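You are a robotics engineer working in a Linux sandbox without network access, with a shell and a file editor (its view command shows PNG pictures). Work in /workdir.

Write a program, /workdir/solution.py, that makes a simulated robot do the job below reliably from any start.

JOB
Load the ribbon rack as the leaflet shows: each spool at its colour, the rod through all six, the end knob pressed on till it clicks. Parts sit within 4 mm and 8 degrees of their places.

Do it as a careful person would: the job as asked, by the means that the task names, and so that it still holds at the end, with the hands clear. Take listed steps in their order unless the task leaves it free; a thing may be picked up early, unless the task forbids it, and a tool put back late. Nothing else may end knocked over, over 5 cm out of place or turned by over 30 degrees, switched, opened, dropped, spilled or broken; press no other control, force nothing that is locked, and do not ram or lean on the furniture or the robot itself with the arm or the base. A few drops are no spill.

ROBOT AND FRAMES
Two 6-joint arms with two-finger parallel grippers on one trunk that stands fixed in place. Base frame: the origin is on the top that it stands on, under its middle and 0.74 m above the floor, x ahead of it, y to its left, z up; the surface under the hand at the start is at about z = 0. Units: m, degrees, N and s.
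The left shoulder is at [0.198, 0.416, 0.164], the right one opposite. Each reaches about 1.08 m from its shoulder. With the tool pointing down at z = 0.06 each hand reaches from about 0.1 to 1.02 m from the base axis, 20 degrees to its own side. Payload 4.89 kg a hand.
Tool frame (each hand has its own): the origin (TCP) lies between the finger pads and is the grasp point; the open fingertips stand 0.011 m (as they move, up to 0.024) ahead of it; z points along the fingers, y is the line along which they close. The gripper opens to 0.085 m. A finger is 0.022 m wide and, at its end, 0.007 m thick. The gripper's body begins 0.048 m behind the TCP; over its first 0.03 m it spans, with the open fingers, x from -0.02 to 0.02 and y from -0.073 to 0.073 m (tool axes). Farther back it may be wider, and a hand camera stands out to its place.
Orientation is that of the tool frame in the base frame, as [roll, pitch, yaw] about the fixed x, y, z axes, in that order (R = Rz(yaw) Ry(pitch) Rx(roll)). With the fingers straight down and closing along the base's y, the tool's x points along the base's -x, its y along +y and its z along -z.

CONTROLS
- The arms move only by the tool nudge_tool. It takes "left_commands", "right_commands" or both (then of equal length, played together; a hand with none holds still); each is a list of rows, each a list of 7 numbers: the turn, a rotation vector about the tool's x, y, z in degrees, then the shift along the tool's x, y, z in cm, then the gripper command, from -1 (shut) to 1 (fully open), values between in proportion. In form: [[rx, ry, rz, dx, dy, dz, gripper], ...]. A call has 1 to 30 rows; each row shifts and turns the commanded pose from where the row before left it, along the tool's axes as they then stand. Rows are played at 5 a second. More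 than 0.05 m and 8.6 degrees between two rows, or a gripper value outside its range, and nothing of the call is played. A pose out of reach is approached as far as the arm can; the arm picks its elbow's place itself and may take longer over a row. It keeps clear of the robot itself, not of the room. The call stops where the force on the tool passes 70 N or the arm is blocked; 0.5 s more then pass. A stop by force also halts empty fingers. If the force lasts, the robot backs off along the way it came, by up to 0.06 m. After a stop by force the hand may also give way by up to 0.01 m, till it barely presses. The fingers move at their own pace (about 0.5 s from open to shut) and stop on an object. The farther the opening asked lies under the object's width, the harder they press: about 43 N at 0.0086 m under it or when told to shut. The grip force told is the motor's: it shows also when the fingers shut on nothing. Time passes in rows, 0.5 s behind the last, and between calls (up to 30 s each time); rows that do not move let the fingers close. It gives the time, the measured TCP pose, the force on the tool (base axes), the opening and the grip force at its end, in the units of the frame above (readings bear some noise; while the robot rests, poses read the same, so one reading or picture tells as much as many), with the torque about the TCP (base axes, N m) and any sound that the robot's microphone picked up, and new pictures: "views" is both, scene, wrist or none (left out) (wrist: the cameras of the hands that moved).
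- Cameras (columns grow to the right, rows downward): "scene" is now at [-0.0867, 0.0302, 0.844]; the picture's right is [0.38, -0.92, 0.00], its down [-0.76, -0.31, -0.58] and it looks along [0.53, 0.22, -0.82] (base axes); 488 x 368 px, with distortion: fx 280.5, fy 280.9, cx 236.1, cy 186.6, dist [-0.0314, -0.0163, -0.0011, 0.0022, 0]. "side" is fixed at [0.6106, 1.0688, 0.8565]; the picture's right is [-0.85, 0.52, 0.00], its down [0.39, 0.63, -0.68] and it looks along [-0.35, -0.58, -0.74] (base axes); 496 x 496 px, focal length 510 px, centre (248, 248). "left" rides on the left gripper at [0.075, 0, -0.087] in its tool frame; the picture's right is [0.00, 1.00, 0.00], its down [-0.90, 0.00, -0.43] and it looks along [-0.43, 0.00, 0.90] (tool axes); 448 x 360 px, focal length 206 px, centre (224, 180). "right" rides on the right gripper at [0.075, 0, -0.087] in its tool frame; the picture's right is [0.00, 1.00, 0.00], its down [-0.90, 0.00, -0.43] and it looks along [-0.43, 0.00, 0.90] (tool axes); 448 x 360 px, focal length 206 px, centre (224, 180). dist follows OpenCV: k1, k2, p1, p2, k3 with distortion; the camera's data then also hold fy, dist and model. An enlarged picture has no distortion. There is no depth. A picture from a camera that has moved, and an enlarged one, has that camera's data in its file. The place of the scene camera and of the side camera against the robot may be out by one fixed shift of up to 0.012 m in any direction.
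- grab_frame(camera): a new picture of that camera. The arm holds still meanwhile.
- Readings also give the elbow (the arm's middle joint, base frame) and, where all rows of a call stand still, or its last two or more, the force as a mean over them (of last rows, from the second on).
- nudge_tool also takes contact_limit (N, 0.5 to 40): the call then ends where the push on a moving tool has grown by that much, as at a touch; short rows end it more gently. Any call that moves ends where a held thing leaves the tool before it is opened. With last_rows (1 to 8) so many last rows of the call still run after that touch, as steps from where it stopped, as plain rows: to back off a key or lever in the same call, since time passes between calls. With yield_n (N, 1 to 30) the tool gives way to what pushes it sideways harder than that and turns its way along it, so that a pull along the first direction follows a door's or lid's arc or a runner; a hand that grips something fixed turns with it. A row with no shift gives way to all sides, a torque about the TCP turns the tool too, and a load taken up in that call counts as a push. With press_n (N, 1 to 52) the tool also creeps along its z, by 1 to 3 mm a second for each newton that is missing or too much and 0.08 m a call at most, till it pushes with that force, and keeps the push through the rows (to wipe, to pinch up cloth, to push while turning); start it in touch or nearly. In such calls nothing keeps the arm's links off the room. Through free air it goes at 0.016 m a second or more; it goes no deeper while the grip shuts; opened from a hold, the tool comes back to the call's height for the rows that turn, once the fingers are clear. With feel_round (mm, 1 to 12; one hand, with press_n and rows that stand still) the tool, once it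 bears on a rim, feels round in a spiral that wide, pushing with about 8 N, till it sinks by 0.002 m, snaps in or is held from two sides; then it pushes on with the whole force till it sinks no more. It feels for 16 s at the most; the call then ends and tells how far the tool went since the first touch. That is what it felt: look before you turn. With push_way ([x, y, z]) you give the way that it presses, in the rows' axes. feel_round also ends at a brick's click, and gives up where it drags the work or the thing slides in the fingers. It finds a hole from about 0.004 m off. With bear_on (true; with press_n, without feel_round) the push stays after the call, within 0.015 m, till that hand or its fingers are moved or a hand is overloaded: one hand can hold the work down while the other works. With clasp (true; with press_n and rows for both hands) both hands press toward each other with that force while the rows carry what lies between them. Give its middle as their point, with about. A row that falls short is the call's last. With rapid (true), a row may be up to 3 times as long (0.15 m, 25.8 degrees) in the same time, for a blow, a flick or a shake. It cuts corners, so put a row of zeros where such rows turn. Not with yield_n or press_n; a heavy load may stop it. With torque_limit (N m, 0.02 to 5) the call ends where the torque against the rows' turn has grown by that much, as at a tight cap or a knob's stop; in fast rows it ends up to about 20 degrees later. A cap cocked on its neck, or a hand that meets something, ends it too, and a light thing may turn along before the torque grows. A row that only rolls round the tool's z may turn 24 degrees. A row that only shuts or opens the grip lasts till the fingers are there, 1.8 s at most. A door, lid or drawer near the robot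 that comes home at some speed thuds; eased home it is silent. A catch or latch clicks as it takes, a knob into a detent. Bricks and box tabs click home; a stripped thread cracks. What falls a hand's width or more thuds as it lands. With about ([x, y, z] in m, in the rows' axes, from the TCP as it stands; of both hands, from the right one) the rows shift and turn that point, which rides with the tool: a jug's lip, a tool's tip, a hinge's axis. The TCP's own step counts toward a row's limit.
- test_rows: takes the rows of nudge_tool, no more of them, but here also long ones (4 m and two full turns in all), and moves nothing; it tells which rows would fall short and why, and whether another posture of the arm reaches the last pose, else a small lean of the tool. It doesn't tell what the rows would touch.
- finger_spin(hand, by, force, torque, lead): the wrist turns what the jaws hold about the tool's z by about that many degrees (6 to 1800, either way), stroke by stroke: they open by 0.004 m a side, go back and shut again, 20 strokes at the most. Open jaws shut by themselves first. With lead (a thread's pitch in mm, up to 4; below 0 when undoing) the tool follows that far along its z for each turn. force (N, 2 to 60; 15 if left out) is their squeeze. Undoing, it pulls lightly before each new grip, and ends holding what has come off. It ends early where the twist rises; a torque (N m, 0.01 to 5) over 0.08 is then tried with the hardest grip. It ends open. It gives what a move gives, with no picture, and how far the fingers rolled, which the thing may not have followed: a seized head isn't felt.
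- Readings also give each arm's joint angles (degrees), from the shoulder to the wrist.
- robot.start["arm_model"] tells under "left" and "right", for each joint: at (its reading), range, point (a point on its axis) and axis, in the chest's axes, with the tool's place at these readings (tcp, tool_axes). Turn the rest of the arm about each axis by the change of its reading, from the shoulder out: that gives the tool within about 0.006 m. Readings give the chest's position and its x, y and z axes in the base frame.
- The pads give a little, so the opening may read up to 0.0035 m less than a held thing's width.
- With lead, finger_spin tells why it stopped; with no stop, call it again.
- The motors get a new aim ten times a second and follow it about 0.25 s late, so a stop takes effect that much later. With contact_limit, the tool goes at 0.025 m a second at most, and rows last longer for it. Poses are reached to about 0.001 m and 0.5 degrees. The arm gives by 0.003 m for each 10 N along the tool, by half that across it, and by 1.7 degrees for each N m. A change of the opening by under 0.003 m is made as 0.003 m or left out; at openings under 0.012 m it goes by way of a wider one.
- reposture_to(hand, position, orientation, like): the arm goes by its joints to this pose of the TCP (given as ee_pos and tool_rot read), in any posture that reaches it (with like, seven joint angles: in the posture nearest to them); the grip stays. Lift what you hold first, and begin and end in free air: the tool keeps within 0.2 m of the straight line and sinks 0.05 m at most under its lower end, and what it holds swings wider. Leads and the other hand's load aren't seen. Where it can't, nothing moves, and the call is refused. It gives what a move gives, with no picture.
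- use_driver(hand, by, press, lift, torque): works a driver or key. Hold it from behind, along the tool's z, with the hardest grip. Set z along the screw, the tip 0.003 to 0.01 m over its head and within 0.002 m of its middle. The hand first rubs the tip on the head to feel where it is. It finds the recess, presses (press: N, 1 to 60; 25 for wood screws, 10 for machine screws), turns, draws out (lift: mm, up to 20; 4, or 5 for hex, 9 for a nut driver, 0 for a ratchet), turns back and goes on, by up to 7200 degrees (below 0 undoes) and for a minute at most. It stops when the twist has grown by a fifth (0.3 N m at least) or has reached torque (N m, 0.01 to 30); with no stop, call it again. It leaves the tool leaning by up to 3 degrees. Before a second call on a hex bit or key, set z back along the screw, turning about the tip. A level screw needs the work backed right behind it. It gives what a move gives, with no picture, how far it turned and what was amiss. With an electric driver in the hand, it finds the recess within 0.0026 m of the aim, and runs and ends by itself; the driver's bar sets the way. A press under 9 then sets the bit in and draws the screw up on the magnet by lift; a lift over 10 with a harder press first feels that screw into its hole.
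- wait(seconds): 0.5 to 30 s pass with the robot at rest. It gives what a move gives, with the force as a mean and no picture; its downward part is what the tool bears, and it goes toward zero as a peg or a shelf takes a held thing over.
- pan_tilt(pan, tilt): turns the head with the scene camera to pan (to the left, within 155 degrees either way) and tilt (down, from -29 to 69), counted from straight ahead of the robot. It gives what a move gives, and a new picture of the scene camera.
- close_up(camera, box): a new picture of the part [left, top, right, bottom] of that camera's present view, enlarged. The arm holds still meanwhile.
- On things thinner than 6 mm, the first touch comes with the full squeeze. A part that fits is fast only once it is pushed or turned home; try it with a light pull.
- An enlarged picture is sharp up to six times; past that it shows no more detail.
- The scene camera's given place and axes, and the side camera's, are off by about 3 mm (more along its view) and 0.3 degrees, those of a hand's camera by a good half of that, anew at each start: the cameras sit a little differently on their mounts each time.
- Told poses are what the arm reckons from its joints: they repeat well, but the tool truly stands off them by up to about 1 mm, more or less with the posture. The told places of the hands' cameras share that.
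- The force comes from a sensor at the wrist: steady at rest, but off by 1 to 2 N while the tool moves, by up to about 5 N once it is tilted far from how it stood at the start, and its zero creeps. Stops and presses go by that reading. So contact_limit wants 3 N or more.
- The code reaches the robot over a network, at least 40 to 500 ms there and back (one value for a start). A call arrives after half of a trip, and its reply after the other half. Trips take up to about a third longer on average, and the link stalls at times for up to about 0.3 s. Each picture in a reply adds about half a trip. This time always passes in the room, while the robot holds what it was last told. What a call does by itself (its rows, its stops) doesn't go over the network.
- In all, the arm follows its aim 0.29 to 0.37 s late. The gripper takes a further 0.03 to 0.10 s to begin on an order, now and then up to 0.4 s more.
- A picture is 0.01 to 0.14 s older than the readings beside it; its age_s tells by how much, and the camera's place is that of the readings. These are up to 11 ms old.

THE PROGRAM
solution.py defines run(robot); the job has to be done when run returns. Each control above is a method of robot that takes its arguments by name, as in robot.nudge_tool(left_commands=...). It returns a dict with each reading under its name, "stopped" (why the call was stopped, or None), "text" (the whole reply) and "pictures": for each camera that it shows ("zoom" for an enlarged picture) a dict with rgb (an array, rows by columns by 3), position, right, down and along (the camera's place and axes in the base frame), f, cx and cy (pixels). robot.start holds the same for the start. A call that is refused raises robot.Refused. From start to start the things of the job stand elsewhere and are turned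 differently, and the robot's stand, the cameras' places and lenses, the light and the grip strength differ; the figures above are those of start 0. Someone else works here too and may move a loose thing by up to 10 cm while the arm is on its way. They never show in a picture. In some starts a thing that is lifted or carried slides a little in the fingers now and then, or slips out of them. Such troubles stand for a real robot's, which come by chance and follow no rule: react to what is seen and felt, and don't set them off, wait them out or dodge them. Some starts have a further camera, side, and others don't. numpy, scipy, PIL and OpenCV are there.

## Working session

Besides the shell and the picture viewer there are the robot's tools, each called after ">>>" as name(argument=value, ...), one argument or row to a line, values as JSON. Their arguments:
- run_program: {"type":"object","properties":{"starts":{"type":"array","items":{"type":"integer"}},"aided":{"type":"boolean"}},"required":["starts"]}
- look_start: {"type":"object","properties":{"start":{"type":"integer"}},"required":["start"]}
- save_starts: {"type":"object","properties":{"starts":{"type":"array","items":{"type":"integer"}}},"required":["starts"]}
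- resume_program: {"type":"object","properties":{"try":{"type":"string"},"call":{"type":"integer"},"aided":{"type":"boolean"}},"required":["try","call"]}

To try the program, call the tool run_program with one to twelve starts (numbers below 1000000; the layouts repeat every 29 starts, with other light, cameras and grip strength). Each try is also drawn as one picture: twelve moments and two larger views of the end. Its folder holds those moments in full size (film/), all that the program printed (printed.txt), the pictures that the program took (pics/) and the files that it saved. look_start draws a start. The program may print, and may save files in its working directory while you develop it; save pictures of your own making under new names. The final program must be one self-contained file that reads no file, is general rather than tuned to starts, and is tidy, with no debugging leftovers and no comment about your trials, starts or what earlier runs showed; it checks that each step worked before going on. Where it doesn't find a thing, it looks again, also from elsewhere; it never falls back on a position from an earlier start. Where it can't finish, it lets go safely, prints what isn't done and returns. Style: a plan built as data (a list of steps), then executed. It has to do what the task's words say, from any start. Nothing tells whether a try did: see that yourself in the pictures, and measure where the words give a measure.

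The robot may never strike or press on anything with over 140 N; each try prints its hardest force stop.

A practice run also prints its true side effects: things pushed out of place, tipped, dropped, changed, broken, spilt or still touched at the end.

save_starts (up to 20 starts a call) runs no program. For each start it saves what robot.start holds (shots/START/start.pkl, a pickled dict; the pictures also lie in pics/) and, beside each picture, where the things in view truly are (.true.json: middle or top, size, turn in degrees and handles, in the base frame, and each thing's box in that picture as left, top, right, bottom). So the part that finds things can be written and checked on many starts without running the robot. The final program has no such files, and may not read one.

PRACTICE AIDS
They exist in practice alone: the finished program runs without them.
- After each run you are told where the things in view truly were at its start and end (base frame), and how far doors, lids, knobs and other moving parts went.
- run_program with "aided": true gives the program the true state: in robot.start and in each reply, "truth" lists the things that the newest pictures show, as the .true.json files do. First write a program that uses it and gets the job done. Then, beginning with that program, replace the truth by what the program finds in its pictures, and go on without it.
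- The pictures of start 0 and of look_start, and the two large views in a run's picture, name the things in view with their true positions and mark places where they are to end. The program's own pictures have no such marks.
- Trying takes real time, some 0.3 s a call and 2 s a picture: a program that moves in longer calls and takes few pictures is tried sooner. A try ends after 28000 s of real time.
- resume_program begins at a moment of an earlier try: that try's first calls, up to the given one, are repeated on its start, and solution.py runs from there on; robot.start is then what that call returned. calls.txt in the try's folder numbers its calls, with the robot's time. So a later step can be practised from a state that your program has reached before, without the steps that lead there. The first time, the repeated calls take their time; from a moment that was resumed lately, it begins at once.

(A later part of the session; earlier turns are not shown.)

```bash
cd /workdir && cat src/d_vision.py src/e_finders.py src/f_table.py
```

```text
# ---------------------------------------------------------------- pictures

def ramp(values, low, high):
    return np.clip((values - low) / (high - low), 0, 1)


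class Picture:
    """A hand camera's picture, with its greys made neutral."""

    def __init__(self, shot, mount):
        self.pose = frame(shot["position"], shot["along"], shot["right"]) @ mount
        self.focal, self.centre = shot["f"], np.array([shot["cx"], shot["cy"]]) - 0.5
        rgb = cv2.GaussianBlur(np.asarray(shot["rgb"], np.float32), (0, 0), 0.7)
        pixels = rgb[::4, ::4].reshape(-1, 3)
        greys = pixels[(np.ptp(pixels, axis=1) < 0.2 * pixels.max(1)) & (pixels.min(1) > 60) & (pixels.max(1) < 240)]
        self.rgb = rgb / (np.median(greys, 0) if len(greys) > 200 else np.float32(128))
        self._fields = {}

    def field(self, tint):
        """How well each pixel matches the tint, from 0 to 1."""
        if tint not in self._fields:
            hue, saturation, value = cv2.split(cv2.cvtColor(self.rgb, cv2.COLOR_RGB2HSV))
            (first, last), (palest, deepest), (darkest, lightest) = TINTS[tint]
            off = np.abs((hue - (first + last) / 2 + 180) % 360 - 180) - (last - first) / 2
            self._fields[tint] = (ramp(off, 2, -2) * ramp(saturation, palest - 0.05, palest + 0.05)
                                  * ramp(saturation, deepest + 0.05, deepest - 0.05)
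                                  * ramp(value, 0.8 * darkest, 1.2 * darkest)
                                  * ramp(value, 1.1 * lightest, 0.9 * lightest))
        return self._fields[tint]

    def local(self, points):
        return (points - place(self.pose)) @ self.pose[:3, :3]

    def project(self, points):
        local = self.local(points)
        return self.centre + self.focal * local[..., :2] / np.maximum(local[..., 2:], MM)

    def shows(self, pixels, margin=0):
        return ((pixels > margin) & (pixels < np.array(self.rgb.shape[1::-1]) - 1 - margin)).all(-1)

    @staticmethod
    def sample(image, pixels):
        return cv2.remap(image, pixels.astype(np.float32), None, cv2.INTER_LINEAR)

    def outline(self, cloud, spacing=4):
        """Points along the outline of a convex cloud, with their pixels and outward normals."""
        pixels = self.project(cloud)
        corners = cv2.convexHull(pixels.astype(np.float32), returnPoints=False)[:, 0]
        corners = np.append(corners, corners[0])
        sides = np.diff(pixels[corners], axis=0)
        walked = np.append(0, np.cumsum(np.linalg.norm(sides, axis=1)))
        count = int(np.clip(walked[-1] / spacing, 16, 160))
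        stops = (np.arange(count) + 0.5) / count * walked[-1]
        side = np.searchsorted(walked, stops) - 1
        share = ((stops - walked[side]) / np.diff(walked)[side])[:, None]
        points = cloud[corners[side]] * (1 - share) + cloud[corners[side + 1]] * share
        return points, self.project(points), unit(sides[side, ::-1] * [1, -1])

    def edges(self, tint, sign, pixels, normals, reach):
        """How far along each normal the tint ends (begins, with sign -1), and how clearly."""
        width = max(2, round(reach / 2))
        steps = np.arange(-reach - width, reach + width + 1, 0.5)
        lines = pixels[:, None] + steps[:, None] * normals[:, None]
        sums = np.cumsum(self.sample(self.field(tint), lines), 1)
        span = 2 * width
        drop = sign * (2 * sums[:, span:-span - 1] - sums[:, :-2 * span - 1] - sums[:, 2 * span:-1]) / span
        where = steps[span:-span - 1] + 0.25
        best = np.argmax(drop - 0.15 * np.abs(where) / reach, 1)
        clarity = np.clip(drop[np.arange(len(best)), best], 0, 1)
        colours = self.sample(self.rgb, lines)
        slope = (np.diff(colours, axis=1) ** 2).sum(-1)[:, span:-span]
        slope = slope * (np.abs(where - where[best, None]) <= 2.5) + 1e-9
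        return (slope * where).sum(1) / slope.sum(1), clarity


def fit(pictures, shapes, guess, freedom, reach=8 * MM, axes=np.eye(3), mount_freedom=(0,) * 6):
    """Move a part until its outlines lie on the edges in the pictures.

    `shapes` gives the part's outlines as (tint, sign, convex cloud) for a camera at a point of its frame.
    `freedom` holds the spreads of three shifts and three turns along `axes`; `mount_freedom` those of the
    camera on its mount. Returns the pose, each outline's share that was found and the mount's correction.
    """
    spread = np.concatenate([np.multiply(f, [1, 1, 1] + [math.pi / 180] * 3) for f in (freedom, mount_freedom)])
    state, pose, mount = np.zeros(12), guess, np.eye(4)
    for wide in (reach, reach, reach / 2, reach / 4, MM, MM):
        rows, misses, weights, found = [], [], [], []
        for picture in map(copy.copy, pictures):
            picture.pose = picture.pose @ mount
            for tint, sign, cloud in shapes(apply(inverse(pose), place(picture.pose))):
                points, pixels, normals = picture.outline(apply(pose, cloud))
                seen = picture.shows(pixels, 3)
                if seen.mean() < 0.25:
                    continue
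                local, normals = picture.local(points[seen]), normals[seen]
                scale = picture.focal / local[:, 2].mean()
                miss, clarity = picture.edges(tint, sign, pixels[seen], normals, max(2, round(wide * scale)))
                pull = np.column_stack([normals, -(normals * local[:, :2]).sum(1) / local[:, 2]])
                pull *= picture.focal / local[:, 2:]
                push = pull @ picture.pose[:3, :3].T
                rows.append(np.hstack([push @ axes, np.cross(points[seen] - place(pose), push) @ axes,
                                       -pull, -np.cross(local, pull)]) * spread)
                misses.append(miss)
                weights.append(np.column_stack([clarity ** 2, np.full(len(miss), max(0.6, wide * scale / 3))]))
                found.append(np.sum(ramp(clarity, 0.1, 0.4) * (np.abs(miss) < max(1.5, 0.8 * MM * scale))) / len(seen))
        if not rows:
            return guess, [0.0], mount
        rows, misses, (trust, tolerance) = np.vstack(rows), np.concatenate(misses), np.vstack(weights).T
        step = np.zeros(12)
        for _ in range(6):
            weight = 0.25 * trust / (1 + ((rows @ step - misses) / tolerance) ** 2)
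            step = np.linalg.solve(rows.T * weight @ rows + np.eye(12), rows.T * weight @ misses - state)
        state += step
        move, swing, slip, tip = (state * spread).reshape(4, 3)
        pose = turn(*np.degrees(axes @ swing)) @ guess
        pose[:3, 3] = place(guess) + axes @ move
        mount = shift(*slip) @ turn(*np.degrees(tip))
    return pose, found, mount


def search(pictures, pattern, area, yaws=(0,), step=3 * MM, count=1):
    """The level poses within the area (x range, y range) at which a pattern matches best, with their scores.

    A pattern is a list of (tint, weight, points); the z of its points is their height in the base frame.
    """
    margin = math.ceil(max(np.hypot(*points[:, :2].T).max() for _, _, points in pattern) / step) + 1
    xs, ys = (low + step * np.arange(-margin, round((high - low) / step) + margin + 1) for low, high in area)
    grid = np.stack(np.meshgrid(xs, ys, indexing="ij"), -1)
    maps = []
    for tint, _, points in pattern:
        plane = np.dstack([grid, np.full(grid.shape[:2], points[0, 2])])
        layers = [picture.sample(picture.field(tint), picture.project(plane)) for picture in pictures]
        maps.append(cv2.blur(np.max(layers, 0), (2, 2)))
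    rows, columns = len(xs) - 2 * margin, len(ys) - 2 * margin
    best, best_yaw = np.full((rows, columns), -9.0), np.zeros((rows, columns))
    for yaw in yaws:
        score = np.zeros((rows, columns), np.float32)
        for layer, (_, weight, points) in zip(maps, pattern):
            for i, j, _ in margin + np.round(apply(turn(z=yaw), points) / step).astype(int):
                score += np.float32(weight / len(points)) * layer[i:i + rows, j:j + columns]
        best_yaw[score > best] = yaw
        best = np.maximum(best, score)
    matches = []
    for _ in range(count):
        i, j = np.unravel_index(np.argmax(best), best.shape)
        matches.append((level(xs[i + margin], ys[j + margin], 0, best_yaw[i, j]), best[i, j]))
        cv2.circle(best, (int(j), int(i)), round(0.025 / step), -9.0, -1)
    return matches


# ---------------------------------------------------------------- finding the parts

def line(first, last, count):
    return np.linspace(first, last, count)


def rod_end(length):
    """The cloud of the rod's last stretch, up to its tip."""
    return np.vstack([circle(ROD_RADIUS, -length, 24), circle(ROD_RADIUS, -ROD_CONE, 24), circle(2 * MM, 0, 24)])


def shapes_of(name):
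    """The outlines that a part shows to a camera at a point of its frame."""
    def spool(camera):
        body = np.vstack([circle(SPOOL_RADIUS, z) for z in (-SPOOL_HALF, SPOOL_HALF)])
        face = math.copysign(SPOOL_HALF, camera[2])
        rings = [(name, -1, circle(RING_OUTER, face)), (name, 1, circle(RING_INNER, face))]
        return [(name, 1, body)] + (rings if abs(camera[2]) - SPOOL_HALF > 0.25 * np.linalg.norm(camera) else [])

    def knob(camera):
        return [("brown", 1, np.vstack([circle(radius, z) for z, radius in KNOB_PROFILE]))]

    def rod(camera):
        head = np.vstack([circle(radius, z - ROD_SHAFT - KNOB_HALF) for z, radius in KNOB_PROFILE])
        return [("brown", 1, head), ("wood", 1, rod_end(0.024))]

    def rack(camera):
        return [(colour, 1, circle(DOT_RADIUS, DOT_Z) + [SLOT_X[colour], DOT_Y, 0]) for colour in COLOURS]

    return {"knob": knob, "rod": rod, "rack": rack}.get(name, spool)


def find_board(pictures):
    """The board's pose on the table, told by its wooden trim, or None."""
    def trim(inset):
        front, side = inset - BOARD_DEPTH / 2, BOARD_WIDTH / 2 - inset
        return np.vstack([line((front, -side, BOARD_TOP), (front, side, BOARD_TOP), 30)]
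                         + [line((front, y, BOARD_TOP), (0.05, y, BOARD_TOP), 15) for y in (-side, side)])

    pattern = [("wood", 1, trim(4 * MM)), ("wood", -0.5, trim(0.02)), ("wood", -0.5, trim(-0.012))]
    (pose, score), = search(pictures, pattern, ((0.25, 0.65), (-0.7, 0.7)), np.arange(-12, 12.1, 0.75), 4 * MM)
    return pose if score > 0.3 else None


def find_leaflet(pictures, board):
    """The pose of the middle of the leaflet's front edge, or None."""
    half = LEAFLET_WIDTH / 2
    inside, before = (line((x, -half, BOARD_TOP), (x, half, BOARD_TOP), 40) for x in (6 * MM, -6 * MM))
    beside = np.vstack([line((6 * MM, s * (half + 0.01), BOARD_TOP), (6 * MM, s * (half + 0.06), BOARD_TOP), 5)
                        for s in (-1, 1)])
    x, y, _ = place(board)
    (pose, score), = search(pictures, [("paper", 1, inside), ("paper", -1, before), ("paper", -0.3, beside)],
                            ((x - 0.1, x + 0.2), (y - 0.15, y + 0.15)), yaw_of(board) + np.arange(-9, 9.1, 1.5))
    return pose if score > 0.15 else None


def find_rack(pictures, area):
    pattern = []
    for colour in COLOURS:
        dot = [SLOT_X[colour], DOT_Y, BOARD_TOP + DOT_Z]
        pattern += [(colour, 1, circle(3 * MM, 0, 3) + dot), (colour, -1, circle(0.014, 0, 4) + dot)]
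    (guess, score), = search(pictures, pattern, area, np.arange(-180, 180, 3))
    if score < 2:
        return None
    pose, found, _ = fit(pictures, shapes_of("rack"), raised(guess, BOARD_TOP), (0.01, 0.01, 0, 0, 0, 5), 5 * MM)
    return pose if np.sum(np.greater(found, 0.6)) >= 3 else None


def find_rod(pictures, area):
    height = BOARD_TOP + 0.016
    head = [KNOB_HALF - ROD_LENGTH / 2, 0, height]
    shaft = line((0.035 - ROD_LENGTH / 2, 0, height), (ROD_LENGTH / 2 - 0.012, 0, height), 12)
    beside = np.vstack([shaft + [0, s * 0.03, 0] for s in (-1, 1)])
    pattern = [("brown", 1, circle(6 * MM, 0, 6) + head), ("wood", 1, shaft), ("wood", -0.5, beside)]
    (guess, score), = search(pictures, pattern, area, np.arange(-180, 180, 2))
    if score < 1.1:
        return None
    guess = guess @ shift(ROD_LENGTH / 2, 0, BOARD_TOP + REST_AXIS_Z) @ turn(y=90)
    pose, found, _ = fit(pictures, shapes_of("rod"), guess, (0.01, 0.01, 3 * MM, 0, 0, 3))
    return pose if max(found) > 0.5 else None


def find_round(name, pictures, area, floor, taken=()):
    """A spool or the knob, on a face or on its side, away from the taken points.

    `floor` gives the height of what lies under a point.
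    """
    radius, half, tint = (KNOB_RADIUS, KNOB_HALF, "brown") if name == "knob" else (SPOOL_RADIUS, SPOOL_HALF, name)
    height = BOARD_TOP + 1.5 * half
    pattern = [(tint, 1, circle(0.65 * radius, height, 12)), (tint, -1, circle(1.7 * radius, height, 12))]
    lean = 0 if name == "knob" else 8
    best, best_score = None, 0.6
    for seed, match in search(pictures, pattern, area, count=4):
        if match < 0.25 or any(math.dist(place(seed)[:2], point[:2]) < 0.04 for point in taken):
            continue
        seed = raised(seed, floor(place(seed)))
        guesses = [(seed @ shift(z=half) @ turn(x=180), (0.02, 0.02, lean * 0.3 * MM, lean, lean, 0))]
        guesses += [(seed @ shift(z=radius) @ turn(z=yaw) @ turn(y=90), (0.02, 0.02, 0, 0, 0, 20))
                    for yaw in range(0, 360 if name == "knob" else 180, 45)]
        for guess, freedom in guesses:
            pose, found, _ = fit(pictures, shapes_of(name), guess, freedom, 0.5 * radius)
            score = np.mean(found) + 0.05 * abs(axis(pose)[2])
            if score > best_score:
                best, best_score = pose, score
            if best_score > 0.93:
                return best
    return best


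# ---------------------------------------------------------------- what is known of the table

def seat(colour):
    """A spool's place in the rack's frame."""
    return shift(SLOT_X[colour], 0, SEAT_Z) @ turn(y=90)


def on_rod_axis(x):
    """The pose, in the rack's frame, of a rod that points to the red end and has its tip at x."""
    return shift(x, 0, HOLE_Z) @ turn(y=-90)


ROD_HOME = on_rod_axis(PLATE_OUTER - ROD_SHAFT)
KNOB_HOME = shift(-PLATE_OUTER - KNOB_HALF, 0, HOLE_Z) @ turn(y=90)


class Table:
    """The board, the leaflet, the loose parts and those that have been fitted to the rack."""

    CLUTTER_TOP, LEAFLET_TOP = 0.08, 0.29

    def __init__(self):
        self.board = self.leaflet = None
        self.loose, self.fitted = {}, {}
        self.surveyed = False

    def pose(self, name):
        return self.loose["rack"] @ self.fitted[name] if name in self.fitted else self.loose[name]

    def floor(self, point):
        x, y, _ = np.abs(apply(inverse(self.board), point))
        return BOARD_TOP if x < BOARD_DEPTH / 2 and y < BOARD_WIDTH / 2 else 0.0

    def area(self, margin=0.06):
        """The x range and y range of the board in front of the leaflet, with a margin."""
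        x, y, _ = place(self.board)
        return ((x - BOARD_DEPTH / 2 - margin, self.leaflet[0, 3]),
                (y - BOARD_WIDTH / 2 - margin, y + BOARD_WIDTH / 2 + margin))

    def ground(self):
        top = block(np.eye(4), (-2, 2), (-2, 2), (-1, 0))
        if self.board is None:
            return [top]
        return [top, block(self.board, (-BOARD_DEPTH / 2, BOARD_DEPTH / 2), (-BOARD_WIDTH / 2, BOARD_WIDTH / 2),
                           (-1, BOARD_TOP))]

    def fixtures(self):
        """The robot's head on its pole, the leaflet, and whatever may stand beside the board."""
        base = np.eye(4)
        solids = [drum(base, 0.04, (0, 0.8)), drum(shift(-0.04), 0.12, (0.72, 1.0)),
                  block(base, (0.75, 2), (-2, 2), (0, 2))]
        if self.leaflet is None:
            return solids + [block(base, (0.32, 2), (-2, 2), (0, self.LEAFLET_TOP)),
                             block(base, (-2, 2), (-2, 2), (0, self.CLUTTER_TOP))]
        half, y = LEAFLET_WIDTH / 2 + 0.012, self.board[1, 3]
        solids.append(block(raised(self.leaflet, BOARD_TOP) @ turn(y=-LEAFLET_SLOPE), (0, LEAFLET_LENGTH),
                            (-half, half), (-0.2, 3 * MM)))
        across = [apply(inverse(self.board), place(self.pose(name)))[1] for name in COLOURS if name in self.loose]
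        for side in (-1, 1):
            clear = max([BOARD_WIDTH / 2 + 0.02] + [side * spool + 0.042 for spool in across])
            solids += [block(self.board, (-0.3, 0.3), (side * clear, side * 2), (0, self.CLUTTER_TOP)),
                       block(base, (0.38, 2), (y + side * 0.5, side * 2), (0, self.LEAFLET_TOP))]
        if not self.surveyed:
            solids.append(block(self.board, (-0.32, 0.3), (-0.45, 0.45), (0, self.CLUTTER_TOP)))
        return solids

    def things(self, without=()):
        """The fixtures and every part but those named."""
        names = [name for name in (*self.loose, *self.fitted) if name not in without]
        return self.fixtures() + [solid for name in names for solid in solids_of(name, self.pose(name))]

    def solids(self, without=()):
        return self.ground() + self.things(without)

    def free_spots(self, without, count):
        """Points on the board, well apart, that have the most room around them."""
        xs, ys = np.arange(0.045 - BOARD_DEPTH / 2, 0.1, 0.01), np.arange(-0.33, 0.331, 0.01)
        spots = apply(self.board, [(x, y, BOARD_TOP) for x in xs for y in ys])
        room = room_around(as_balls(spots + 0.015 * UP)[:, None], self.things(without), 0.15)
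        room = np.minimum(room, 2 * (apply(inverse(self.board), spots)[:, 0] + BOARD_DEPTH / 2))
        chosen = []
        while len(chosen) < count and room.max() > 0.045:
            chosen.append((spots[np.argmax(room)], room.max()))
            room[np.linalg.norm(spots - chosen[-1][0], axis=1) < 0.055] = 0
        return chosen


class Eyes:
    """The two hand cameras."""

    MOST_ZOOM = 5

    def __init__(self, body):
        self.body = body
        self.mount = {hand: np.eye(4) for hand in HANDS}
        self.lens = {hand: Picture(body.reading["pictures"][hand], np.eye(4)) for hand in HANDS}
        for hand, lens in self.lens.items():
            lens.pose = inverse(body.pose(hand)) @ lens.pose

    def pixels(self, hand, tool, points):
        return self.lens[hand].project(apply(inverse(tool), points))

    def wide(self, hand):
        return Picture(self.body.call("grab_frame", camera=hand)["pictures"][hand], self.mount[hand])

    def close(self, hand, points, margin=0.015):
        """An enlarged picture of the part of the view that holds the points."""
        size = np.array(self.lens[hand].rgb.shape[1::-1])
        corners = np.array(list(itertools.product((-margin, margin), (-margin, margin), (0,))))
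        pixels = self.pixels(hand, self.body.pose(hand), (np.reshape(points, (-1, 1, 3)) + corners).reshape(-1, 3))
        low, high = np.clip([pixels.min(0), pixels.max(0)], 0, size)
        span = size * max(((high - low) / size).max(), 1 / self.MOST_ZOOM)
        corner = np.clip((low + high - span) / 2, 0, size - span)
        box = [round(float(v)) for v in (*corner, *(corner + span))]
        return Picture(self.body.call("close_up", camera=hand, box=box)["pictures"]["zoom"], self.mount[hand])
```

```bash
cd /workdir && cat src/g_planner.py src/h_hands.py
```

```text
# ---------------------------------------------------------------- choosing grips and places

def leaning_grip(half, width, lean, spare):
    """The tool's pose in the frame of a round part that is taken aslant from behind its z.

    The fingers' leading corners lie on the part's axis, `spare` short of its far face.
    """
    return shift(z=half - spare) @ turn(y=lean) @ shift(math.copysign(FINGER_HALF, lean), 0, -fingertip(width))


def grip_from_above(point, along, width, depth):
    """The tool's pose with its x along a level direction and its fingertips `depth` under a point."""
    return frame(point + (fingertip(width) - depth) * UP, -UP, along)


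def balls_of(name, pose):
    return as_balls(np.vstack([solid.skin() for solid in solids_of(name, pose)]))


class Planner:
    """Rates the ways to do a thing by the room that they leave and the strain on the arm."""

    HOVER = 0.085
    SPOOL_OPENING, KNOB_OPENING, ROD_OPENING, RACK_OPENING = 76 * MM, 46 * MM, 30 * MM, 76 * MM
    ROD_GRIP, ROD_FIRST_DEPTH = 176 * MM, 115 * MM

    def __init__(self, body, table):
        self.body, self.table = body, table

    def cost(self, hand, poses, openings, without, load=None, rises=(0, HOVER), others=None, least=2.5 * MM):
        """For each pose, what it costs to come down to it from above; infinite where there is no room."""
        poses = np.array(poses).reshape(-1, 4, 4)
        things, ground = self.table.things(without), self.table.ground()
        cost, room = np.zeros(len(poses)), np.full(len(poses), 0.04)
        for opening in openings:
            tool = carried(poses, np.vstack([PALM_BALLS, finger_balls(opening)]))
            room[room_around(tool, ground) < 1.5 * MM] = -1
        for rise in rises:
            left = np.flatnonzero(room > least)
            lifted = raised(poses[left], rise)
            room[left] = np.minimum(room[left], self.body.room(hand, lifted, things, max(openings), load, others))
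            cost[left] = np.maximum(cost[left], self.body.strain(hand, lifted))
        left = np.flatnonzero(room > least)
        wrists = self.body.arms[hand].balls(self.body.arms[hand].joints(poses[left]))[2]
        room[left] = np.minimum(room[left], room_around(wrists, ground) if len(left) else 0)
        return np.where(room > least, cost + 3 * np.exp(-room.clip(0) / 0.007), np.inf)

    def effort(self, hand, poses):
        """A small cost for the way from where the hand stands."""
        arm = self.body.arms[hand]
        way = np.abs(arm.joints(np.array(poses)) - arm.joints(self.body.aim[hand])).max(-1)
        return np.nan_to_num(way, nan=360.0) / 500

    @staticmethod
    def cheapest(options, what):
        """The rest of the option whose first entry, its cost, is lowest."""
        options = [option for option in options if np.isfinite(option[0])]
        if not options:
            raise Trouble(f"no hand has room to {what}")
        return min(options, key=lambda option: option[0])[1:]

    # Views.

    def views(self, hand, target, reach, yaws=range(0, 360, 20), leans=(0, 20, -20), others=None):
        """(cost, pose) of tool poses from which the camera sees the target past the fingers."""
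        ways = list(itertools.product(yaws, leans))
        poses = [downward(*target, *way) @ shift(*-(CAMERA_PLACE + reach * CLEAR_SIGHT)) for way in ways]
        cost = self.cost(hand, poses, [self.body.opening(hand)], (), self.body.load[hand], (0,), others, 0.015)
        return list(zip(cost + [abs(lean) / 60 for _, lean in ways], poses))

    def view(self, target, reach, hands=HANDS, **options):
        return self.cheapest([(cost + self.effort(hand, pose), hand, pose) for hand in hands
                              for cost, pose in self.views(hand, target, reach, **options)], "look")

    # Spools.

    def over_slot(self, colour, rack):
        """The tool's pose with the spool in its seat and the camera toward the rack's middle."""
        return grip_from_above(place(rack @ seat(colour)), -np.sign(SLOT_X[colour]) * rack[:3, 0],
                               2 * SPOOL_RADIUS, 0.012)

    def slot_cost(self, hand, colour, rack):
        return self.cost(hand, self.over_slot(colour, rack), [0.066], ("rack", *COLOURS))[0]

    def rim_grips(self, hand, colour, poses):
        """(cost, pose) of the better grip on each spool that stands on its rim."""
        grips = [[frame(place(pose), -UP + axis(pose) * axis(pose)[2], sign * axis(pose))
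                  @ shift(z=0.012 - fingertip(2 * SPOOL_RADIUS)) for sign in (-1, 1)] for pose in poses]
        costs = self.cost(hand, grips, [self.SPOOL_OPENING], [colour]).reshape(-1, 2)
        costs += self.effort(hand, grips) / 2
        return [(cost.min(), pair[cost.argmin()]) for cost, pair in zip(costs, grips)]

    def seating(self, colour):
        """The hand and the grip that take a standing spool to its slot."""
        options = []
        for hand in HANDS:
            (cost, grip), = self.rim_grips(hand, colour, [self.table.pose(colour)])
            options.append((cost + self.slot_cost(hand, colour, self.table.pose("rack")), hand, grip))
        return self.cheapest(options, f"take the standing {colour} spool")

    def leaning_grips(self, hand, name, lean, opening):
        """(cost, pose) of the best grip with this lean on a spool or the knob."""
        half, width = (KNOB_HALF, 2 * KNOB_RADIUS) if name == "knob" else (SPOOL_HALF, 2 * SPOOL_RADIUS)
        pose = self.table.pose(name)
        if name != "knob" and axis(pose)[2] > 0:
            pose = pose @ turn(x=180)
        ways = list(itertools.product(range(0, 360, 12), (3.5 * MM, 6.5 * MM)))
        grips = np.array([pose @ turn(z=spin) @ leaning_grip(half, width, lean, spare) for spin, spare in ways])
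        cost = self.cost(hand, grips, [width, opening], [name]) + self.effort(hand, grips)
        cost += [60 * spare for _, spare in ways]
        return cost.min(), grips[cost.argmin()]

    def standing_up(self, colour):
        """The hand, its grip on a lying spool, and the tool's pose with that spool set on its rim."""
        spots = self.table.free_spots([colour], 10)
        ways = [(spot + SPOOL_RADIUS * UP, room, yaw) for spot, room in spots for yaw in range(0, 360, 30)]
        if not ways:
            raise Trouble("there is no free spot on the board")
        stands = [level(*centre, yaw) @ turn(y=90) for centre, _, yaw in ways]
        rack, spool = self.table.pose("rack"), self.table.pose(colour)
        onward = {hand: np.array([cost for cost, _ in self.rim_grips(hand, colour, stands)])
                  + self.slot_cost(hand, colour, rack) for hand in HANDS}
        spot_cost = np.array([2 * math.exp(-room / 0.05) + math.dist(centre, place(spool)) for centre, room, _ in ways])
        options = []
        for hand, lean in itertools.product(HANDS, (55, 45, 35, 65, 25, -25, -35, -45)):
            cost, grip = self.leaning_grips(hand, colour, lean, self.SPOOL_OPENING)
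            if np.isfinite(cost):
                held = place(inverse(grip) @ spool)
                downs = np.array([downward(*centre, yaw, lean - math.copysign(90, lean)) @ shift(*-held)
                                  for centre, _, yaw in ways])
                joints = self.body.arms[hand].joints
                costs = (self.cost(hand, downs, [self.SPOOL_OPENING], [colour]) + spot_cost
                         + np.minimum(onward[hand], onward[OTHER[hand]] + 0.5)
                         + np.nan_to_num(np.abs(joints(downs) - joints(grip)).max(-1)) / 300)
                options.append((cost + costs.min() + abs(lean - 50) / 150, hand, grip, downs[costs.argmin()]))
        return self.cheapest(options, f"stand the {colour} spool on its rim")

    # The rod and the knob.

    def rod_grip(self, rod, sign):
        return grip_from_above(place(rod @ shift(z=-self.ROD_GRIP)), sign * axis(rod), 2 * ROD_RADIUS, 8 * MM)

    @staticmethod
    def head_grip(rod):
        return grip_from_above(place(rod @ shift(z=KNOB_HALF - ROD_LENGTH - 4 * MM)), axis(rod), 2 * KNOB_RADIUS, 0.01)

    def threading(self, rack, sign):
        """The right hand's poses with the rod before the purple plate and part way in."""
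        return [self.rod_grip(rack @ on_rod_axis(PLATE_OUTER - depth), sign) for depth in (-0.02, self.ROD_FIRST_DEPTH)]

    @staticmethod
    def pusher(rack, x, sign=1):
        """The right hand's pose with the edge of its shut fingers on the rod's axis at x."""
        return grip_from_above(apply(rack, [x + FINGER_HALF, 0, HOLE_Z]), -sign * rack[:3, 0], 0, 0.013)

    def brace(self, rack, sign=1):
        """The left hand's pose with the edges of its open fingers on the red plate."""
        return grip_from_above(apply(rack, [-PLATE_OUTER - FINGER_HALF, 0, HOLE_Z]), sign * rack[:3, 0],
                               self.ROD_OPENING, 0.012)

    @staticmethod
    def knob_on_axis(rack, held, gap=0.0):
        """The tool's pose with the knob, held at this pose in the tool frame, before its place on the rod."""
        knob = rack @ KNOB_HOME @ shift(z=-gap)
        return (frame(place(knob), axis(knob), -UP) @ inverse(frame(place(held), axis(held), UP)))

    # The rack.

    @staticmethod
    def rack_grip(x, yaw, lean):
        """The tool's pose in the rack's frame with the fingers on the rails at x."""
        height = DOT_Z + 2.5 * MM + FINGER_HALF * abs(math.sin(math.radians(lean)))
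        return downward(x, 0, height, yaw, lean) @ shift(z=-fingertip(2 * RAIL_HALF_WIDTH))

    def working_cost(self, racks):
        """How hard the loading, the threading and the pressing are with the rack at each of these poses."""
        parts = ("rack", "rod", "knob", *COLOURS)

        def worst(hand, poses_of, opening, load=None):
            poses = [poses_of(rack) for rack in racks]
            return self.cost(hand, poses, [opening], parts, load).reshape(len(racks), -1).max(1)

        knob = inverse(leaning_grip(KNOB_HALF, 2 * KNOB_RADIUS, 55, 3.5 * MM))
        rod = balls_of("rod", inverse(self.rod_grip(ROD_HOME, 1)) @ ROD_HOME)[::6]
        costs = [np.min([worst(hand, lambda rack: [self.over_slot(colour, rack) for colour in half], 0.066)
                         for hand in HANDS], 0) for half in (("red", "yellow"), ("green", "purple"))]
        costs += [worst("right", lambda rack: self.threading(rack, 1), self.ROD_OPENING, rod),
                  worst("right", lambda rack: [self.pusher(rack, x) for x in (0.12, 0.26)], 0),
                  worst("left", lambda rack: [self.brace(rack)], self.ROD_OPENING),
                  worst("left", lambda rack: [self.knob_on_axis(rack, knob, gap) for gap in (-0.015, 0.04)],
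                        self.KNOB_OPENING)]
        return np.sum(costs, 0)

    def rack_cost(self, racks):
        """The working cost, and more where a rack crowds another part or overhangs the board."""
        skin = carried(np.array(racks), balls_of("rack", np.eye(4))[::3])
        rest = [solid for name in ("rest", "rod") if name in self.table.loose
                for solid in solids_of(name, self.table.pose(name))]
        room = np.minimum(room_around(skin, self.table.things(("rack", "rest", "rod", *self.table.fitted)), 0.1),
                          room_around(skin, rest, 0.1) + 0.01)
        inset = apply(inverse(self.table.board), skin[..., :3])[..., 0].min(1) + BOARD_DEPTH / 2
        cost = np.where((room > 0.012) & (inset > -0.01), 5 * np.exp(-room / 0.02) + np.exp(-inset / 0.02), np.inf)
        left = np.flatnonzero(np.isfinite(cost))
        if len(left):
            cost[left] += self.working_cost([racks[i] for i in left])
        return cost

    def rack_move(self):
        """None if the rack stands well; otherwise the hand, its grip and its pose at a better place."""
        now = self.table.pose("rack")
        ways = list(itertools.product(np.arange(-0.21, 0.0, 0.015), np.arange(-0.03, 0.16, 0.015), (0, -12, 12, -24, 24)))
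        racks = [self.table.board @ level(x, y, BOARD_TOP, askew - 90) for x, y, askew in ways]
        costs = self.rack_cost(racks) + [abs(askew) / 50 for _, _, askew in ways]
        costs += [distance(rack, now) for rack in racks]
        if angle_between(now[:3, 0], [0, -1, 0]) < 28 and self.rack_cost([now])[0] < costs.min() + 0.8:
            return None
        options, best = [], np.argsort(costs)[:20]
        for hand, x, yaw, lean in itertools.product(HANDS, (0, -0.032, 0.032), (0, 180), (0, -14, 14)):
            grip = self.rack_grip(x, yaw, lean)
            poses = np.array([now, *(racks[i] for i in best)]) @ grip
            at_grip, *at_goals = self.cost(hand, poses, [self.RACK_OPENING], ["rack"])
            joints = self.body.arms[hand].joints(poses)
            totals = (at_grip + costs[best] + at_goals + np.nan_to_num(np.abs(joints[1:] - joints[0]).max(-1)) / 200
                      + abs(x) * 15 + abs(lean) / 25)
            options += [(total, hand, poses[0], goal) for total, goal in zip(totals, poses[1:])]
        return self.cheapest(options, "turn the rack")


# ---------------------------------------------------------------- moving about, looking, taking and setting down

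def around(pose, margin):
    """The x range and y range around a pose."""
    return tuple((middle - margin, middle + margin) for middle in place(pose)[:2])


def key_points(name, pose):
    """Points that a picture of the part has to hold."""
    if name == "rack":
        return apply(pose, [(SLOT_X[colour], DOT_Y, DOT_Z) for colour in COLOURS])
    return np.vstack([solid.skin(0.03) for solid in solids_of(name, pose)])


class Worker:
    """The robot at its table: what every step of the job is made of."""

    ARM_GAP, TOUCH = 0.04, 5.0

    def __init__(self, robot):
        self.body, self.table = Body(robot), Table()
        self.eyes, self.planner = Eyes(self.body), Planner(self.body, self.table)
        self.held = {hand: None for hand in HANDS}

    # Moving about.

    def travel(self, hand, goal, then=(), other_stays=False):
        """Take the hand to the goal, with the other arm clear of it there and at the poses that follow."""
        body, other = self.body, OTHER[hand]
        needed = body.outline(hand, np.array([goal, *then])).reshape(-1, 4)
        if not other_stays and room_between(needed, body.standing(other)) < self.ARM_GAP:
            self.park(other, needed)
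        legs = body.route(hand, goal, self.table.solids(), body.standing(other))
        if legs is None and not other_stays:
            self.park(other, np.vstack([needed, body.standing(hand)]))
            legs = body.route(hand, goal, self.table.solids(), body.standing(other))
        if legs is None:
            raise Trouble(f"the {hand} hand finds no free way")
        body.follow(hand, legs)

    def park(self, hand, needed):
        """Take the arm up and away from the balls that mark the room needed."""
        body, arm = self.body, self.body.arms[hand]
        now, solids = arm.joints(body.aim[hand]), self.table.solids()
        joints = np.array([(pan, lift, elbow, lift + elbow, 90, np.clip(now[5], -120, 120))
                           for pan in range(-105, 31, 15) for lift, elbow in ((0, 88), (-25, 105), (-15, 70))], float)
        poses = arm.poses(joints)
        gaps = np.array([room_between(balls, needed) for balls in body.outline(hand, poses)])
        merits = np.minimum(gaps, 0.2) - np.abs(joints - now).max(1) / 1500
        for i in np.argsort(-merits)[:8]:
            legs = body.route(hand, poses[i], solids, body.standing(OTHER[hand])) if gaps[i] > 0.01 else None
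            if legs is not None:
                return body.follow(hand, legs)
        raise Trouble(f"the {hand} arm cannot get out of the way")

    def rise(self, hand, height):
        self.body.slide(hand, raised(self.body.aim[hand], height), 0.02)

    def approach(self, hand, goal):
        """Go straight to the goal, where nothing should be touched."""
        if self.body.feel(hand, goal, self.TOUCH):
            raise Trouble(f"the {hand} hand touched something on its way in")
        self.body.expect_free(hand, None)

    def settle(self, hand, goal, tolerance=0.4 * MM, point=(0, 0, 0)):
        """Trim the aim until this point of the tool frame reads as standing where the goal has it."""
        for _ in range(3):
            miss = apply(goal, point) - apply(self.body.pose(hand), point)
            if np.linalg.norm(miss) < tolerance:
                return
            self.approach(hand, shift(*0.7 * miss) @ self.body.aim[hand])

    # Looking.

    def locate(self, name, pictures, area):
        if name == "rack":
            return find_rack(pictures, area)
        if name == "rod":
            return find_rod(pictures, area)
        heads = []
        if name == "knob" and "rod" in {**self.table.loose, **self.table.fitted}:
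            heads.append(place(self.table.pose("rod") @ shift(z=KNOB_HALF - ROD_LENGTH)))
        return find_round(name, pictures, area, self.table.floor, heads)

    def measure(self, hand, name):
        """Look at a loose part from where the hand stands. Returns how far it lies from where it was thought."""
        before = self.table.pose(name)
        middle = before @ shift(z=-ROD_LENGTH / 2) if name == "rod" else before
        pose = self.locate(name, [self.eyes.close(hand, key_points(name, before))], around(middle, 0.012))
        if pose is None:
            pose = self.locate(name, [self.eyes.wide(hand)], around(middle, 0.12))
        if pose is None:
            raise Trouble(f"the {title(name)} is not where it was")
        if name in COLOURS or name == "knob":
            sign = np.sign(axis(pose) @ axis(before)) if name in COLOURS else 1
            spin = before[:3, 0] if abs(axis(pose) @ before[:3, 0]) < 0.9 else None
            pose = frame(place(pose), sign * axis(pose), spin)
        self.table.loose[name] = pose
        return np.linalg.norm(key_points(name, pose) - key_points(name, before), axis=1).max()

    def inspect(self, name, reach=0.22, **options):
        """Bring a camera over a loose part and measure it."""
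        for _ in range(3):
            hand, pose = self.planner.view(key_points(name, self.table.pose(name)).mean(0), reach, **options)
            self.travel(hand, pose)
            if self.measure(hand, name) < 0.012:
                return hand
        raise Trouble(f"the {title(name)} does not stay in place")

    # Taking and setting down.

    def hold(self, hand, name, pose):
        """Note that the hand holds a part at this pose in its tool frame."""
        self.held[hand] = name, pose
        self.body.load[hand] = balls_of(name, pose)

    def take(self, hand, name, grip, opening, width, look=True):
        """Grip a part at the planned pose. Returns False if the part has been moved and a new plan is due."""
        body, grip = self.body, inverse(self.table.pose(name)) @ grip
        body.set_opening(hand, opening)
        planned = self.table.pose(name) @ grip
        self.travel(hand, raised(planned, Planner.HOVER), [planned])
        if look and self.measure(hand, name) > 6 * MM:
            return False
        goal = self.table.pose(name) @ grip
        self.approach(hand, raised(goal, 0.06))
        self.approach(hand, goal)
        self.settle(hand, goal, 0.8 * MM)
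        reached = body.set_opening(hand, 0.0)
        if not -3.5 * MM < reached - width < 2 * MM:
            raise Trouble(f"the fingers shut to {reached / MM:.0f} mm on the {title(name)}")
        self.hold(hand, name, inverse(body.pose(hand)) @ self.table.loose.pop(name))
        return True

    def release(self, hand, opening):
        """Open the fingers. Returns the pose of what they held."""
        _, pose = self.held[hand]
        pose = self.body.pose(hand) @ pose
        self.held[hand] = self.body.load[hand] = None
        self.body.set_opening(hand, opening)
        return pose

    def set_down(self, hand, goal, opening):
        """Lower the held part until it bears, let go of it and rise."""
        name, _ = self.held[hand]
        self.travel(hand, raised(goal, 0.02), [goal, raised(goal, Planner.HOVER)])
        self.approach(hand, raised(goal, 6 * MM))
        self.body.feel(hand, raised(goal, -5 * MM), 4.0, 2 * MM)
        self.table.loose[name] = self.release(hand, opening)
        self.body.slide(hand, raised(self.body.aim[hand], 0.015), 5 * MM)
        self.rise(hand, Planner.HOVER - 0.015)
```

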